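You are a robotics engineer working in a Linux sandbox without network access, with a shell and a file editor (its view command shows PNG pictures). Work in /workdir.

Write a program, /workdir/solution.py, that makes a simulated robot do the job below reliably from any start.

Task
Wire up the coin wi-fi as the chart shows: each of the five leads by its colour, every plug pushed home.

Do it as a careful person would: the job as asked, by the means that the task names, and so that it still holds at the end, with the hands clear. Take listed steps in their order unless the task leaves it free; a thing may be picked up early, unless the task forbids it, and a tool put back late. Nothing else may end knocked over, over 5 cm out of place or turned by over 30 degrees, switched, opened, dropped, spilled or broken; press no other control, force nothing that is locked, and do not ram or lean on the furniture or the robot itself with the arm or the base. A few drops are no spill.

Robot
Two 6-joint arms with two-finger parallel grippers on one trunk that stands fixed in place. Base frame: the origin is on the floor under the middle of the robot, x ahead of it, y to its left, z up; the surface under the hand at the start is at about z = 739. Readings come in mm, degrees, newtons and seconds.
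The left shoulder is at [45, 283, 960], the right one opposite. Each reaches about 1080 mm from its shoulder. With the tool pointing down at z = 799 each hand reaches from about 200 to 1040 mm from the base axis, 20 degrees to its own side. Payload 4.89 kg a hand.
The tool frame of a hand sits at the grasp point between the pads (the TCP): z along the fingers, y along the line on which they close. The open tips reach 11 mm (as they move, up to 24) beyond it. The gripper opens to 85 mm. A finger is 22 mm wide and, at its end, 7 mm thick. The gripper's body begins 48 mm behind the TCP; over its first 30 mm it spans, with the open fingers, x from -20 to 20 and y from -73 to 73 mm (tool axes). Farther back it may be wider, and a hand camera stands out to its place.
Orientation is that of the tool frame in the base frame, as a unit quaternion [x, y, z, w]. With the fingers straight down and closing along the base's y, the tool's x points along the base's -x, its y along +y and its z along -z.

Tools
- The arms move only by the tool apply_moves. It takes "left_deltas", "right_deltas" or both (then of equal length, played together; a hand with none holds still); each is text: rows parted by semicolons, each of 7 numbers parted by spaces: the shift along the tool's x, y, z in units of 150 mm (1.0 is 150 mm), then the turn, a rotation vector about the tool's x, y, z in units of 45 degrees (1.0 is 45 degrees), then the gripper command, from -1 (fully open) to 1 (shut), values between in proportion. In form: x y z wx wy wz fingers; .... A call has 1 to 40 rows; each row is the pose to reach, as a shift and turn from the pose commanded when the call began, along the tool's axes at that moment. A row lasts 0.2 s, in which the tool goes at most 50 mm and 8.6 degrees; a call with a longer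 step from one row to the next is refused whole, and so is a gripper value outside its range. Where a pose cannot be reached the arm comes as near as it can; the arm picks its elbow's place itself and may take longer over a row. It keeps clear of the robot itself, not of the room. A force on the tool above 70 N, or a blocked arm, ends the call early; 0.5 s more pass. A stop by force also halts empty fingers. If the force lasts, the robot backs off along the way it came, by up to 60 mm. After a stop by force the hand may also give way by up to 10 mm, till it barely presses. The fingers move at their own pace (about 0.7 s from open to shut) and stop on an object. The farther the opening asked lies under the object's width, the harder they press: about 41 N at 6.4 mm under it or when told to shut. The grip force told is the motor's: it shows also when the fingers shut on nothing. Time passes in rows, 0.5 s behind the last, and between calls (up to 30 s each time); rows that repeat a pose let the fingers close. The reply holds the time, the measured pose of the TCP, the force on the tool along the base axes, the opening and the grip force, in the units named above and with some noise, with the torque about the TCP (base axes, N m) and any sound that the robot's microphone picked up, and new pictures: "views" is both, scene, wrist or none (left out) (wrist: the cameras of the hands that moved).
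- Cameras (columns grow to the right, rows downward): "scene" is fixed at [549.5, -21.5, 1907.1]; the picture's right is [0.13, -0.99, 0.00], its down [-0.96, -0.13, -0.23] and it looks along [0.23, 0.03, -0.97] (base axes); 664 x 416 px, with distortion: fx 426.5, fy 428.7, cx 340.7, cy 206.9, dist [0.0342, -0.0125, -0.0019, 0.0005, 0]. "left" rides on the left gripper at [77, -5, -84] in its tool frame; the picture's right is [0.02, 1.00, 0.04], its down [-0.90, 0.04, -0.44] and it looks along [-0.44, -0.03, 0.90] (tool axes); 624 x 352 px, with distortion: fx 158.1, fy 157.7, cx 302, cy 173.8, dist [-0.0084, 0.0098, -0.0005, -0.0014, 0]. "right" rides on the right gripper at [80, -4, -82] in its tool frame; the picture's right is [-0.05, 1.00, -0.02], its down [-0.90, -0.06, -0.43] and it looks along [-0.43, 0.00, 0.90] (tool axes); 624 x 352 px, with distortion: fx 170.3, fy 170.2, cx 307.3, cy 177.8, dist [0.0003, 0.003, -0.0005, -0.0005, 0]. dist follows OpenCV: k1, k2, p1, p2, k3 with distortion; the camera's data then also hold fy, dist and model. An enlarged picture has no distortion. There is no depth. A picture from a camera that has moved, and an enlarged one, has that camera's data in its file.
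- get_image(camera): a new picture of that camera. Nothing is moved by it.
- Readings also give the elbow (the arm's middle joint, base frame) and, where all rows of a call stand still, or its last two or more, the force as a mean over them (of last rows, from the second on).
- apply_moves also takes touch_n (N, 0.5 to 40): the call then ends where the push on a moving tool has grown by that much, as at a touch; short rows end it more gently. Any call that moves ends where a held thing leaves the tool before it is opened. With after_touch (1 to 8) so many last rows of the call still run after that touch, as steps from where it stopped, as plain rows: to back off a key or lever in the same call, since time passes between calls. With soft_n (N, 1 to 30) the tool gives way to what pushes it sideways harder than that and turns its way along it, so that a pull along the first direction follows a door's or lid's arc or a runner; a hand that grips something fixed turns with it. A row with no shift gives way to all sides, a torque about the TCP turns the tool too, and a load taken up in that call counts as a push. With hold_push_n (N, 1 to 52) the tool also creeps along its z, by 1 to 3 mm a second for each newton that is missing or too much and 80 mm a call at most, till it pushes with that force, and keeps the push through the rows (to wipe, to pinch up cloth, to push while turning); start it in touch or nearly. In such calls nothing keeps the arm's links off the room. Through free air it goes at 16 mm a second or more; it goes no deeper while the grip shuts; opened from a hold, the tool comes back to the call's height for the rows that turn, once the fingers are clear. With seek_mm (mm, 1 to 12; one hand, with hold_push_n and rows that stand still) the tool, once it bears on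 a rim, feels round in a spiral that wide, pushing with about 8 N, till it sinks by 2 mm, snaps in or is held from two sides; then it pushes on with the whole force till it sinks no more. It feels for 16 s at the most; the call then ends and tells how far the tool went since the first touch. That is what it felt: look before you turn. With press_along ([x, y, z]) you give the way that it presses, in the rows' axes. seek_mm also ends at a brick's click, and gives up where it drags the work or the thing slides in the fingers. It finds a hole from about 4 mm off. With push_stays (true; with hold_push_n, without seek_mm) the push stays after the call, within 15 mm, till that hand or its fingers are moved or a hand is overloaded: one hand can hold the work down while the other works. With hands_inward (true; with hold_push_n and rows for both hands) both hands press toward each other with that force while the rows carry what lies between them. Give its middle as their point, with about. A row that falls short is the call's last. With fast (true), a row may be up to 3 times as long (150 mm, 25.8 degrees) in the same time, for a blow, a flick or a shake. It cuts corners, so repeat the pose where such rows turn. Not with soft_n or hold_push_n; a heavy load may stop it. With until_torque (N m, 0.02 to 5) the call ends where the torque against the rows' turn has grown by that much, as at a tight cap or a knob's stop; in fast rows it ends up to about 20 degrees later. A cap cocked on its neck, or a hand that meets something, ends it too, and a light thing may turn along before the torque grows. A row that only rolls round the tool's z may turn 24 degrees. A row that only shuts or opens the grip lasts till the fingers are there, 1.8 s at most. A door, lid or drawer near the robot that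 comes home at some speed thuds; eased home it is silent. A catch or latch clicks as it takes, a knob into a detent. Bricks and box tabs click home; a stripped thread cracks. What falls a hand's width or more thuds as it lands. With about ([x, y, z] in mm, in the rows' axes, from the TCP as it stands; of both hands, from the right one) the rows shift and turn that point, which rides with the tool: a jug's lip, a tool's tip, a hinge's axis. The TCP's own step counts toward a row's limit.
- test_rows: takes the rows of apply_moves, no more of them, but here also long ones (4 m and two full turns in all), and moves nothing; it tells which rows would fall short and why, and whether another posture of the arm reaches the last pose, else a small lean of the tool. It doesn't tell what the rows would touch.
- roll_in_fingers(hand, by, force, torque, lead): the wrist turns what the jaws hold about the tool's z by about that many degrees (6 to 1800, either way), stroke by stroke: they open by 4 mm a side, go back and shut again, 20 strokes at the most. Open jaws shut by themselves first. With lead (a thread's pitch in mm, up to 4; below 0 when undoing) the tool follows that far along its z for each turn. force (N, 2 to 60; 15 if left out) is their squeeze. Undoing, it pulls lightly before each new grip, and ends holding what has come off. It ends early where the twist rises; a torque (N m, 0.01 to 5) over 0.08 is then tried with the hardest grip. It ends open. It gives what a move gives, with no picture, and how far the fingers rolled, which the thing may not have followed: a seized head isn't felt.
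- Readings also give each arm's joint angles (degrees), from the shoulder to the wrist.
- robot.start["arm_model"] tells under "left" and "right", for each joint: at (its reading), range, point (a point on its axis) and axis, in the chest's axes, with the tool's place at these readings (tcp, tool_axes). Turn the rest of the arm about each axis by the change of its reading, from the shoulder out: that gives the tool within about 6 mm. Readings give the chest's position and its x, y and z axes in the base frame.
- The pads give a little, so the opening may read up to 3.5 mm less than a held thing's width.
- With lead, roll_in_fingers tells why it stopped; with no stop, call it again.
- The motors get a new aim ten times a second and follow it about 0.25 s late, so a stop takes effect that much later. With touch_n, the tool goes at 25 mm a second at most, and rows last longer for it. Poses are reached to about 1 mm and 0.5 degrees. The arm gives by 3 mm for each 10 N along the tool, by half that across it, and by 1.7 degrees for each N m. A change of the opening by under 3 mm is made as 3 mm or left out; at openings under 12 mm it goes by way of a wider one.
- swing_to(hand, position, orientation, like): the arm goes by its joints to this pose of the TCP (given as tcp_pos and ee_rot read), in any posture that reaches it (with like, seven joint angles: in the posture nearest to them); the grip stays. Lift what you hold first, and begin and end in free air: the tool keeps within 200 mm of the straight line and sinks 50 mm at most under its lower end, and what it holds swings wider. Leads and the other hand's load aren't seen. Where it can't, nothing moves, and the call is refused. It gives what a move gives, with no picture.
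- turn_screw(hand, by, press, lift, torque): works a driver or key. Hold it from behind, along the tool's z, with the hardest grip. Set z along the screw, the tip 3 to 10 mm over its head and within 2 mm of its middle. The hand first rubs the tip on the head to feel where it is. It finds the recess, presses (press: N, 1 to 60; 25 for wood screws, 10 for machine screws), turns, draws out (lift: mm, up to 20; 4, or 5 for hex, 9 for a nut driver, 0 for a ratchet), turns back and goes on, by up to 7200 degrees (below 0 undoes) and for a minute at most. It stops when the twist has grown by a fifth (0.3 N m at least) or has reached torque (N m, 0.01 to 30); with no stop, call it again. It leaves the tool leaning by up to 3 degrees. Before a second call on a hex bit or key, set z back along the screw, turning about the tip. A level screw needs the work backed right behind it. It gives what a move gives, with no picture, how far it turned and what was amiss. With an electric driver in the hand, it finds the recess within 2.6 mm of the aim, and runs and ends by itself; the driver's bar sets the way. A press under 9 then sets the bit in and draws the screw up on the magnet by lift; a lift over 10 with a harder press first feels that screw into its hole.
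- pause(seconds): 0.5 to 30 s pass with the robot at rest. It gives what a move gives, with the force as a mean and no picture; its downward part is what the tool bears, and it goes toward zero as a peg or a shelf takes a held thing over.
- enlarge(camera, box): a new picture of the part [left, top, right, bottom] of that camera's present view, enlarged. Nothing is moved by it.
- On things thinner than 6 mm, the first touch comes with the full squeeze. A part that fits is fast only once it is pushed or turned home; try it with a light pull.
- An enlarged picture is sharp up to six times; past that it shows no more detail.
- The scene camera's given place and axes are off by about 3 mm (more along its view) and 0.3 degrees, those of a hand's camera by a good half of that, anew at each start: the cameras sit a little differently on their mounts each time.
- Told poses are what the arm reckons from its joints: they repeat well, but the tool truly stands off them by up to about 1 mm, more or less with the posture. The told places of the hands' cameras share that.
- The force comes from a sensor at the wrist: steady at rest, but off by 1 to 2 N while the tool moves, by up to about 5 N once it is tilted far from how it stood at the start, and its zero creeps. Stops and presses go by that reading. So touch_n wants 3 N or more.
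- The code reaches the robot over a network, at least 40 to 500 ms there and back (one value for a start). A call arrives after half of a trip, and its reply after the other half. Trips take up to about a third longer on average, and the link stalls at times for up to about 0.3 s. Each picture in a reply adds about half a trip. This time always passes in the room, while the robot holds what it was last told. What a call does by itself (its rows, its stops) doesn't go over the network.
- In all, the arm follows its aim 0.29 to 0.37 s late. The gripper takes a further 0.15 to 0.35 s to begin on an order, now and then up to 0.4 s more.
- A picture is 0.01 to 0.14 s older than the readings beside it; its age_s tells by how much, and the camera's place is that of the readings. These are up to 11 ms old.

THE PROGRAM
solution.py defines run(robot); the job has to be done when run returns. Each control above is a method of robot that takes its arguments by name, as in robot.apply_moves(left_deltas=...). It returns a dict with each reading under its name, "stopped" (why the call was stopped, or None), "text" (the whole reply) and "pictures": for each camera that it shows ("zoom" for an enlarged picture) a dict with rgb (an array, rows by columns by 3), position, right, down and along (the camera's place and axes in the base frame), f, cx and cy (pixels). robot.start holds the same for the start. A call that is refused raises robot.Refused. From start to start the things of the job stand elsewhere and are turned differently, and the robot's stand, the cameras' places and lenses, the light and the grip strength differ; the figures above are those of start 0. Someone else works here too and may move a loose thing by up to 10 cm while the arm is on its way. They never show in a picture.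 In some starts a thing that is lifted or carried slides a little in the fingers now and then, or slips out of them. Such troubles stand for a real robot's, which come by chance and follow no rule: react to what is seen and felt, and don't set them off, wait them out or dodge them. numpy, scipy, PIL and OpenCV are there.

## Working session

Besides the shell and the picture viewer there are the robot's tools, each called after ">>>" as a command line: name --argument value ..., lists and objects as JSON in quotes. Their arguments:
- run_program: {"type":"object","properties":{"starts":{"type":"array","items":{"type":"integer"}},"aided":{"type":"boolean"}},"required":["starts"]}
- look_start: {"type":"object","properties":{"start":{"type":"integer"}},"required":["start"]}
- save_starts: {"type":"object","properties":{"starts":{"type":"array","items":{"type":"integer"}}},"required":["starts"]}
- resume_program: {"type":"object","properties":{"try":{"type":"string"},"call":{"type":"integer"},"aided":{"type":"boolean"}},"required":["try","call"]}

Start 0 reads:
t: 0.0
left_tcp_pos: [583.4, 229.0, 1145.3]
left_ee_rot: [0.001, 1.0, 0.0, 0.0]
left_ft_force: [0.0, 0.0, 0.0]
left_moment: [0.0, 0.0, 0.0]
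left_grip_width: 85.3
left_gripper_force: 0.1
left_joint angles: [6.1, 6.6, 0.0, 82.7, 89.3, 90.0, 6.1]
left_elbow: [108.1, 408.0, 1382.1]
right_tcp_pos: [507.0, -239.0, 1121.6]
right_ee_rot: [0.0, 1.0, 0.0, 0.0]
right_ft_force: [0.0, 0.0, 0.0]
right_moment: [0.0, 0.0, 0.0]
right_grip_width: 85.3
right_gripper_force: 0.1
right_joint angles: [6.0, -3.8, 0.0, 96.7, 92.9, 90.0, 6.0]
right_elbow: [31.0, -416.0, 1384.0]
chest position: [-0.1, 0.1, 960.1]
chest axes: [[1.0, -0.0005, 0.0], [0.0005, 1.0, 0.0], [0.0, 0.0, 1.0]]
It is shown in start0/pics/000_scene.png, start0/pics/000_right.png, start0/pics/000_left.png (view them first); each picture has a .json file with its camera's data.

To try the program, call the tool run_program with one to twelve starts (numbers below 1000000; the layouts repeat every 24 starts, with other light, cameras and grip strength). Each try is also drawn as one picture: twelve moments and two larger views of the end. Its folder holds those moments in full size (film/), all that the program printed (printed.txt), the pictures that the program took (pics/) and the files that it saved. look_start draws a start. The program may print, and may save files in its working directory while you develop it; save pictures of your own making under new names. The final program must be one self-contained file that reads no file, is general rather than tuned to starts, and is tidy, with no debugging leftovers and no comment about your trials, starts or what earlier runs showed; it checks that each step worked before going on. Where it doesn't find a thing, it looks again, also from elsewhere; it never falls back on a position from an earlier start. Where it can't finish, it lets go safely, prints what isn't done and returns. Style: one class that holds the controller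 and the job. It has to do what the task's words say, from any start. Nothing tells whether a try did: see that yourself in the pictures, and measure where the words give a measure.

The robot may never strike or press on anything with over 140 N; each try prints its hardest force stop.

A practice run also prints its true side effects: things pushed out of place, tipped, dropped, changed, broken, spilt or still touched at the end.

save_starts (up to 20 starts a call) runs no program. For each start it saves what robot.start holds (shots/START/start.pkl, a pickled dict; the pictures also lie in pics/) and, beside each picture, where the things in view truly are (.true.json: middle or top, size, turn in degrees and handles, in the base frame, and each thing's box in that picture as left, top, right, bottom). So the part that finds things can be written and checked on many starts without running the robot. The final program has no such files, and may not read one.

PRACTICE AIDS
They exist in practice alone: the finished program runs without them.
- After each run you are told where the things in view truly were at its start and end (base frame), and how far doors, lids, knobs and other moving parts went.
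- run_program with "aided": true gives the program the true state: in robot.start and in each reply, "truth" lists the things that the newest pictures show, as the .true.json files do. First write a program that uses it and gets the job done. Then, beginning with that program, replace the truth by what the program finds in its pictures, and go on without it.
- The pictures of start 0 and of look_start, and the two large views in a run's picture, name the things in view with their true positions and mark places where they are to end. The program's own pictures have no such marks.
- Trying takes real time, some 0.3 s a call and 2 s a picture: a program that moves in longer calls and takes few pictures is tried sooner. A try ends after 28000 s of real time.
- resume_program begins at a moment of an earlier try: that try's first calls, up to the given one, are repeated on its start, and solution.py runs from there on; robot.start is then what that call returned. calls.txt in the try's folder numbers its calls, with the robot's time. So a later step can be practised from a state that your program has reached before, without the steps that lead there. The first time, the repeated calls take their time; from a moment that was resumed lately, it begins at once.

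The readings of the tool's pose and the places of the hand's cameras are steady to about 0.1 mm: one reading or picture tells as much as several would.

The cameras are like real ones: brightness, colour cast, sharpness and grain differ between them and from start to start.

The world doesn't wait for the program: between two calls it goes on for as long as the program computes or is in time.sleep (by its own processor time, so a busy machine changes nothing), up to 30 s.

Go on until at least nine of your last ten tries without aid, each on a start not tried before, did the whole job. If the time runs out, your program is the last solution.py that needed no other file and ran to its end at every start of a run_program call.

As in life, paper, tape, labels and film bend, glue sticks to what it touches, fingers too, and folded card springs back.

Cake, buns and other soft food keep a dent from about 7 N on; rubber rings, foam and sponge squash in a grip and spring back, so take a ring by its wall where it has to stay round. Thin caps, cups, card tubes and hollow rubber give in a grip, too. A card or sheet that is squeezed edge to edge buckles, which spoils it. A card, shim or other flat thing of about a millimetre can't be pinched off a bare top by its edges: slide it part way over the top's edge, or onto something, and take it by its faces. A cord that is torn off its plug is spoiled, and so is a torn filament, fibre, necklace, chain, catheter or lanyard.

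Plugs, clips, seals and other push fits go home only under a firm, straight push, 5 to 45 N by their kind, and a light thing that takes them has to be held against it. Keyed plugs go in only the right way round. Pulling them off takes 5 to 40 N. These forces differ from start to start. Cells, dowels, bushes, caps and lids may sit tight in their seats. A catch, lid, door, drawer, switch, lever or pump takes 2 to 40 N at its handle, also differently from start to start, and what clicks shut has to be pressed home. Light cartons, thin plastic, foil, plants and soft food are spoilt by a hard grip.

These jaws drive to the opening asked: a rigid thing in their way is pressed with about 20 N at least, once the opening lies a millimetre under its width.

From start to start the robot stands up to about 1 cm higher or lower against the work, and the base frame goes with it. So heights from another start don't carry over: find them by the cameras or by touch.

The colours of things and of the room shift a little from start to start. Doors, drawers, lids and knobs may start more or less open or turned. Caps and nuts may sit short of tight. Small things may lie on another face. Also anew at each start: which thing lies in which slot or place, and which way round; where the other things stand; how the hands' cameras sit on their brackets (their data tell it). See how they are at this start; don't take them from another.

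```bash
cd /workdir; ls -laR . | head -50; cat start0/pics/*.json; nproc; free -g; python3 -V; pip list 2>/dev/null
```

```text
.:
total 16
drwxr-xr-x  4 agent agent 4096 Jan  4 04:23 .
drwxr-xr-x 22 root  root  4096 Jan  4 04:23 ..
drwxr-xr-x  2 agent agent 4096 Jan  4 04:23 pics
drwxr-xr-x  3 agent agent 4096 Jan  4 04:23 start0

./pics:
total 8
drwxr-xr-x 2 agent agent 4096 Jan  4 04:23 .
drwxr-xr-x 4 agent agent 4096 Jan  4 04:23 ..

./start0:
total 12
drwxr-xr-x 3 agent agent 4096 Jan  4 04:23 .
drwxr-xr-x 4 agent agent 4096 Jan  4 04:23 ..
drwxr-xr-x 2 agent agent 4096 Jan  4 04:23 pics

./start0/pics:
total 1080
drwxr-xr-x 2 agent agent   4096 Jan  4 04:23 .
drwxr-xr-x 3 agent agent   4096 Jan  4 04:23 ..
-rw-r--r-- 1 agent agent    277 Jan  1  1970 000_left.json
-rw-r--r-- 1 agent agent 300683 Jan  1  1970 000_left.png
-rw-r--r-- 1 agent agent    275 Jan  1  1970 000_right.json
-rw-r--r-- 1 agent agent 323821 Jan  1  1970 000_right.png
-rw-r--r-- 1 agent agent    273 Jan  1  1970 000_scene.json
-rw-r--r-- 1 agent agent 454015 Jan  1  1970 000_scene.png
{"position": [505.9, 223.0, 1230.2], "right": [-0.0227, 0.9988, -0.043], "down": [0.8974, 0.0393, 0.4395], "along": [0.4406, -0.0286, -0.8972], "f": 158.1, "cx": 302.0, "cy": 173.8, "fy": 157.7, "dist": [-0.0084, 0.0098, -0.0005, -0.0014, 0], "model": "radial", "age_s": 0.025}{"position": [426.8, -243.0, 1203.3], "right": [0.0511, 0.9985, 0.0202], "down": [0.902, -0.0548, 0.4283], "along": [0.4287, -0.0036, -0.9034], "f": 170.3, "cx": 307.3, "cy": 177.8, "fy": 170.2, "dist": [0.0003, 0.003, -0.0005, -0.0005, 0], "model": "radial", "age_s": 0.025}{"position": [549.5, -21.5, 1907.1], "right": [0.132, -0.9912, 0.0], "down": [-0.9644, -0.1284, -0.2312], "along": [0.2292, 0.0305, -0.9729], "f": 426.5, "cx": 340.7, "cy":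 206.9, "fy": 428.7, "dist": [0.0342, -0.0125, -0.0019, 0.0005, 0], "model": "radial", "age_s": 0.02}2
               total        used        free      shared  buff/cache   available
Mem:               3           0           3           0           0           3
Swap:              0           0           0
Python 3.13.15
```

View /workdir/start0/pics/000_scene.png

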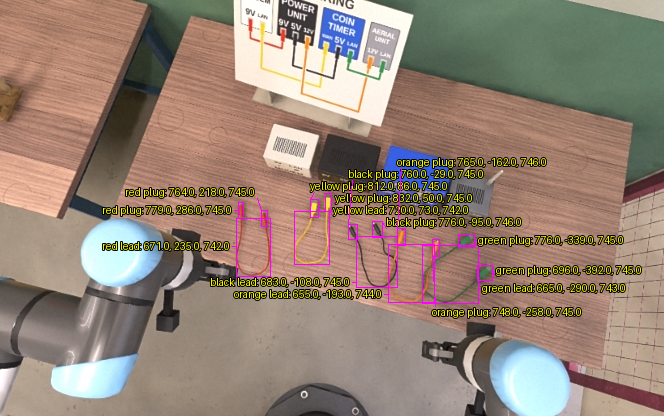

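View /workdir/start0/pics/000_right.png

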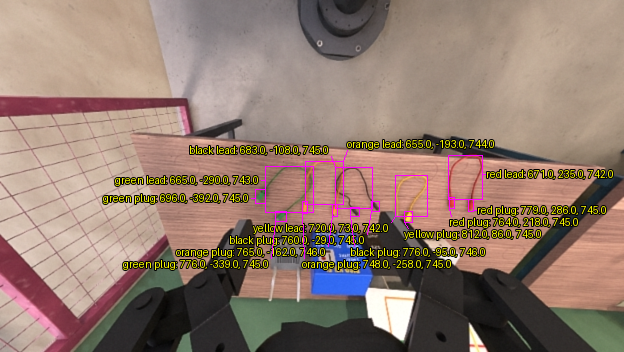

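View /workdir/start0/pics/000_left.png

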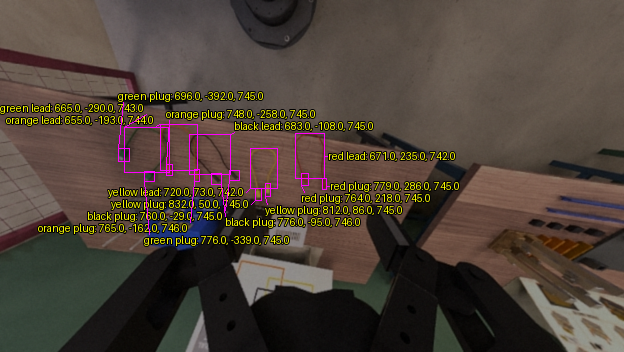

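>>> save_starts --starts '[0,1,2,3,4,5,6,7,8,9,10,11]'

```text
shots/0: start.pkl, pics/000_scene.true.json, pics/000_right.true.json, pics/000_left.true.json
shots/1: start.pkl, pics/000_scene.true.json, pics/000_right.true.json, pics/000_left.true.json
shots/2: start.pkl, pics/000_scene.true.json, pics/000_right.true.json, pics/000_left.true.json
shots/3: start.pkl, pics/000_scene.true.json, pics/000_right.true.json, pics/000_left.true.json
shots/4: start.pkl, pics/000_scene.true.json, pics/000_right.true.json, pics/000_left.true.json
shots/5: start.pkl, pics/000_scene.true.json, pics/000_right.true.json, pics/000_left.true.json
shots/6: start.pkl, pics/000_scene.true.json, pics/000_right.true.json, pics/000_left.true.json
shots/7: start.pkl, pics/000_scene.true.json, pics/000_right.true.json, pics/000_left.true.json
shots/8: start.pkl, pics/000_scene.true.json, pics/000_right.true.json, pics/000_left.true.json
shots/9: start.pkl, pics/000_scene.true.json, pics/000_right.true.json, pics/000_left.true.json
shots/10: start.pkl, pics/000_scene.true.json, pics/000_right.true.json, pics/000_left.true.json
shots/11: start.pkl, pics/000_scene.true.json, pics/000_right.true.json, pics/000_left.true.json
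```

```bash
cd /workdir; python3 -c "
import numpy, scipy, cv2, PIL; print(numpy.__version__, scipy.__version__, cv2.__version__, PIL.__version__)
"; python3 -c "import matplotlib; print(matplotlib.__version__)"; python3 -c "import sklearn"; python3 -c "import skimage"; python3 -c "import torch"; which gcc g++; fc-list | head
```

```text
2.3.5 1.16.1 4.12.0 12.3.0Traceback (most recent call last):
  File "<string>", line 1, in <module>
    import matplotlib; print(matplotlib.__version__)
    ^^^^^^^^^^^^^^^^^
ModuleNotFoundError: No module named 'matplotlib'
Traceback (most recent call last):
  File "<string>", line 1, in <module>
    import sklearn
ModuleNotFoundError: No module named 'sklearn'
Traceback (most recent call last):
  File "<string>", line 1, in <module>
    import skimage
ModuleNotFoundError: No module named 'skimage'
Traceback (most recent call last):
  File "<string>", line 1, in <module>
    import torch
ModuleNotFoundError: No module named 'torch'
which: no gcc in (/usr/local/sbin:/usr/local/bin:/usr/sbin:/usr/bin:/sbin:/bin)
which: no g++ in (/usr/local/sbin:/usr/local/bin:/usr/sbin:/usr/bin:/sbin:/bin)
bash: fc-list: command not found
```

>>> save_starts --starts '[12,13,14,15,16,17,18,19,20,21,22,23]'

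```text
shots/12: start.pkl, pics/000_scene.true.json, pics/000_right.true.json, pics/000_left.true.json
shots/13: start.pkl, pics/000_scene.true.json, pics/000_right.true.json, pics/000_left.true.json
shots/14: start.pkl, pics/000_scene.true.json, pics/000_right.true.json, pics/000_left.true.json
shots/15: start.pkl, pics/000_scene.true.json, pics/000_right.true.json, pics/000_left.true.json
shots/16: start.pkl, pics/000_scene.true.json, pics/000_right.true.json, pics/000_left.true.json
shots/17: start.pkl, pics/000_scene.true.json, pics/000_right.true.json, pics/000_left.true.json
shots/18: start.pkl, pics/000_scene.true.json, pics/000_right.true.json, pics/000_left.true.json
shots/19: start.pkl, pics/000_scene.true.json, pics/000_right.true.json, pics/000_left.true.json
shots/20: start.pkl, pics/000_scene.true.json, pics/000_right.true.json, pics/000_left.true.json
shots/21: start.pkl, pics/000_scene.true.json, pics/000_right.true.json, pics/000_left.true.json
shots/22: start.pkl, pics/000_scene.true.json, pics/000_right.true.json, pics/000_left.true.json
shots/23: start.pkl, pics/000_scene.true.json, pics/000_right.true.json, pics/000_left.true.json
```

```bash
cd /workdir; ls -R shots/0; cat shots/0/pics/000_scene.true.json; python3 -c "
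import pickle
d=pickle.load(open('shots/0/start.pkl','rb'))
for k,v in d.items():
    if k=='pictures':
        for c,p in v.items(): print(c,{kk:(vv if kk!='rgb' else vv.shape) for kk,vv in p.items()})
    else: print(repr(k),v)
"
```

```text
shots/0:
pics
start.pkl

shots/0/pics:
000_left.json
000_left.png
000_left.true.json
000_right.json
000_right.png
000_right.true.json
000_scene.json
000_scene.png
000_scene.true.json
{"time_s": 0.0, "things": [{"name": "red lead", "centre": [671.0, 235.0, 742.0], "corners": [[757.0, 281.0, 745.0], [615.0, 256.0, 741.0], [624.0, 194.0, 741.0], [743.0, 211.0, 745.0]], "top_z": 745.0, "box": [236, 218, 270, 276]}, {"name": "red plug", "centre": [779.0, 286.0, 745.0], "size": [12.0, 12.0, 48.0], "yaw": -77.0, "tilt": 90, "foot_top_z": [739.0, 751.0], "box": [238, 202, 243, 218]}, {"name": "red plug", "centre": [764.0, 218.0, 745.0], "size": [12.0, 12.0, 48.0], "yaw": -69.0, "tilt": 90, "foot_top_z": [739.0, 751.0], "box": [261, 210, 267, 226]}, {"name": "yellow lead", "centre": [720.0, 73.0, 742.0], "corners": [[676.0, 118.0, 741.0], [667.0, 54.0, 741.0], [809.0, 48.0, 745.0], [809.0, 48.0, 745.0]], "top_z": 745.0, "box": [294, 211, 329, 264]}, {"name": "yellow plug", "centre": [812.0, 86.0, 745.0], "size": [15.0, 12.0, 51.0], "yaw": -95.0, "tilt": 90, "foot_top_z": [739.0, 751.0], "box": [310, 199, 318, 217]}, {"name": "yellow plug", "centre": [832.0, 50.0, 745.0], "size": [15.0, 12.0, 51.0], "yaw": -86.0, "tilt": 90, "foot_top_z": [739.0, 751.0], "box": [325, 193, 331, 211]}, {"name": "black lead", "centre": [683.0, -108.0, 745.0], "corners": [[742.0, -42.0, 745.0], [624.0, -101.0, 743.0], [654.0, -155.0, 745.0], [758.0, -107.0, 746.0]], "top_z": 760.0, "box": [356, 236, 397, 287]}, {"name": "black plug", "centre": [760.0, -29.0, 745.0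], "size": [12.0, 12.0, 48.0], "yaw": -55.0, "tilt": 90, "foot_top_z": [739.0, 751.0], "box": [348, 224, 357, 239]}, {"name": "black plug", "centre": [776.0, -95.0, 746.0], "size": [12.0, 12.0, 48.0], "yaw": -55.0, "tilt": 88, "foot_top_z": [738.0, 753.0], "box": [372, 221, 382, 237]}, {"name": "orange lead", "centre": [655.0, -193.0, 744.0], "corners": [[616.0, -149.0, 741.0], [600.0, -218.0, 745.0], [726.0, -254.0, 745.0], [743.0, -159.0, 746.0]], "top_z": 746.0, "box": [388, 244, 434, 302]}, {"name": "orange plug", "centre": [765.0, -162.0, 746.0], "size": [12.0, 12.0, 48.0], "yaw": -99.0, "tilt": 88, "foot_top_z": [739.0, 753.0], "box": [397, 228, 405, 245]}, {"name": "orange plug", "centre": [748.0, -258.0, 745.0], "size": [12.0, 12.0, 48.0], "yaw": -101.0, "tilt": 90, "foot_top_z": [738.0, 752.0], "box": [432, 239, 439, 256]}, {"name": "green lead", "centre": [665.0, -290.0, 743.0], "corners": [[657.0, -231.0, 744.0], [606.0, -290.0, 741.0], [677.0, -377.0, 745.0], [760.0, -322.0, 745.0]], "top_z": 747.0, "box": [422, 245, 478, 303]}, {"name": "green plug", "centre": [776.0, -339.0, 745.0], "size": [15.0, 12.0, 51.0], "yaw": -137.0, "tilt": 90, "foot_top_z": [739.0, 751.0], "box": [458, 234, 474, 247]}, {"name": "green plug", "centre": [696.0, -392.0, 745.0], "size": [15.0, 12.0, 51.0], "yaw": -129.0, "tilt": 90, "foot_top_z": [739.0, 751.0], "box": [477, 265, 492, 280]}]}'stopped' None
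'text' t: 0.0
left_tcp_pos: [583.4, 229.0, 1145.3]
left_ee_rot: [0.001, 1.0, 0.0, 0.0]
left_ft_force: [0.0, 0.0, 0.0]
left_moment: [0.0, 0.0, 0.0]
left_grip_width: 85.3
left_gripper_force: 0.1
left_joint angles: [6.1, 6.6, 0.0, 82.7, 89.3, 90.0, 6.1]
left_elbow: [108.1, 408.0, 1382.1]
right_tcp_pos: [507.0, -239.0, 1121.6]
right_ee_rot: [0.0, 1.0, 0.0, 0.0]
right_ft_force: [0.0, 0.0, 0.0]
right_moment: [0.0, 0.0, 0.0]
right_grip_width: 85.3
right_gripper_force: 0.1
right_joint angles: [6.0, -3.8, 0.0, 96.7, 92.9, 90.0, 6.0]
right_elbow: [31.0, -416.0, 1384.0]
chest position: [-0.1, 0.1, 960.1]
chest axes: [[1.0, -0.0005, 0.0], [0.0005, 1.0, 0.0], [0.0, 0.0, 1.0]]
't' 0.0
'left_tcp_pos' [583.4, 229.0, 1145.3]
'left_ee_rot' [0.001, 1.0, 0.0, 0.0]
'left_ft_force' [0.0, 0.0, 0.0]
'left_moment' [0.0, 0.0, 0.0]
'left_grip_width' 85.3
'left_gripper_force' 0.1
'left_joint angles' [6.1, 6.6, 0.0, 82.7, 89.3, 90.0, 6.1]
'left_elbow' [108.1, 408.0, 1382.1]
'right_tcp_pos' [507.0, -239.0, 1121.6]
'right_ee_rot' [0.0, 1.0, 0.0, 0.0]
'right_ft_force' [0.0, 0.0, 0.0]
'right_moment' [0.0, 0.0, 0.0]
'right_grip_width' 85.3
'right_gripper_force' 0.1
'right_joint angles' [6.0, -3.8, 0.0, 96.7, 92.9, 90.0, 6.0]
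'right_elbow' [31.0, -416.0, 1384.0]
'chest position' [-0.1, 0.1, 960.1]
'chest axes' [[1.0, -0.0005, 0.0], [0.0005, 1.0, 0.0], [0.0, 0.0, 1.0]]
scene {'position': array([ 549.5,  -21.5, 1907.1]), 'right': array([ 0.132 , -0.9912,  0.    ]), 'down': array([-0.9644, -0.1284, -0.2312]), 'along': array([ 0.2292,  0.0305, -0.9729]), 'f': 426.5, 'cx': 340.7, 'cy': 206.9, 'fy': 428.7, 'dist': array([ 0.0342, -0.0125, -0.0019,  0.0005,  0.    ]), 'model': 'radial', 'age_s': 0.02, 'rgb': (416, 664, 3)}
right {'position': array([ 426.8, -243. , 1203.3]), 'right': array([0.0511, 0.9985, 0.0202]), 'down': array([ 0.902 , -0.0548,  0.4283]), 'along': array([ 0.4287, -0.0036, -0.9034]), 'f': 170.3, 'cx': 307.3, 'cy': 177.8, 'fy': 170.2, 'dist': array([ 0.0003,  0.003 , -0.0005, -0.0005,  0.    ]), 'model': 'radial', 'age_s': 0.025, 'rgb': (352, 624, 3)}
left {'position': array([ 505.9,  223. , 1230.2]), 'right': array([-0.0227,  0.9988, -0.043 ]), 'down': array([0.8974, 0.0393, 0.4395]), 'along': array([ 0.4406, -0.0286, -0.8972]), 'f': 158.1, 'cx': 302.0, 'cy': 173.8, 'fy': 157.7, 'dist': array([-0.0084,  0.0098, -0.0005, -0.0014,  0.    ]), 'model': 'radial', 'age_s': 0.025, 'rgb': (352, 624, 3)}
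'arm_model' {'left': {'at': [6.12, 6.58, 0.0, 82.67, 89.25, 89.99, 6.07], 'range': [[-170.0, 170.0], [-95.0, 112.0], [0.0, 0.0], [2.0, 164.0], [-66.0, 273.0], [-170.0, 170.0], [-175.0, 175.0]], 'point': [[60.0, 420.0, 0.0], [45.3, 282.8, 0.0], [45.3, 282.8, 0.0], [107.7, 407.8, 422.2], [497.4, 366.0, 427.3], [483.9, 239.8, 427.3], [583.3, 229.1, 327.3]], 'axis': [[0.0, 0.0, -1.0], [0.1067, 0.9943, 0.0], [0.0, 0.0, 0.0], [0.1067, 0.9943, 0.0], [-0.1067, -0.9943, 0.0], [0.9943, -0.1067, 0.0001], [0.0, 0.0002, 1.0]], 'slides': [False, False, False, False, False, False, False], 'tcp': [583.3, 229.1, 185.3], 'tool_axes': [[-1.0, 0.001, 0.0], [0.001, 1.0, -0.0002], [0.0, -0.0002, -1.0]]}, 'right': {'at': [5.96, -3.76, 0.0, 96.73, 92.94, 90.04, 5.98], 'range': [[-170.0, 170.0], [-95.0, 112.0], [0.0, 0.0], [2.0, 164.0], [-66.0, 273.0], [-170.0, 170.0], [-175.0, 175.0]], 'point': [[60.0, -420.0, 0.0], [45.7, -282.7, 0.0], [45.7, -282.7, 0.0], [31.6, -415.9, 424.1], [420.9, -375.3, 403.8], [407.7, -249.0, 403.8], [507.1, -238.7, 303.7]], 'axis': [[0.0, 0.0, 1.0], [-0.1039, 0.9946, 0.0], [0.0, 0.0, 0.0], [-0.1039, 0.9946, 0.0], [0.1039, -0.9946, 0.0], [-0.9946, -0.1039, 0.0006], [-0.0005, -0.0007, -1.0]], 'slides': [False, False, False, False, False, False, False], 'tcp': [507.0, -238.8, 161.6], 'tool_axes': [[-1.0, 0.0004, 0.0005], [0.0004, 1.0, -0.0007], [-0.0005, -0.0007, -1.0]]}}
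```

```bash
cd /workdir; mkdir -p v; cat > mont.py <<'E'
import sys,cv2,numpy as np
def mont(ims,cols,out,scale=1):
    ims=[cv2.resize(i,None,fx=scale,fy=scale,interpolation=cv2.INTER_CUBIC) if scale!=1 else i for i in ims]
    h=max(i.shape[0] for i in ims);w=max(i.shape[1] for i in ims)
    rows=(len(ims)+cols-1)//cols
    M=np.zeros((rows*h,cols*w,3),np.uint8)
    for k,i in enumerate(ims):
        M[k//cols*h:k//cols*h+i.shape[0],k%cols*w:k%cols*w+i.shape[1]]=i
    cv2.imwrite(out,M)
if __name__=='__main__':
    out,cols,scale=sys.argv[1],int(sys.argv[2]),float(sys.argv[3])
    mont([cv2.imread(f) for f in sys.argv[4:]],cols,out,scale)
E
python3 mont.py v/a.png 3 1 $(for i in 0 1 2 3 4 5 6 7 8 9 10 11; do echo shots/$i/pics/000_scene.png; done); python3 mont.py v/b.png 3 1 $(for i in $(seq 12 23); do echo shots/$i/pics/000_scene.png; done)
```

```text
(no output)
```

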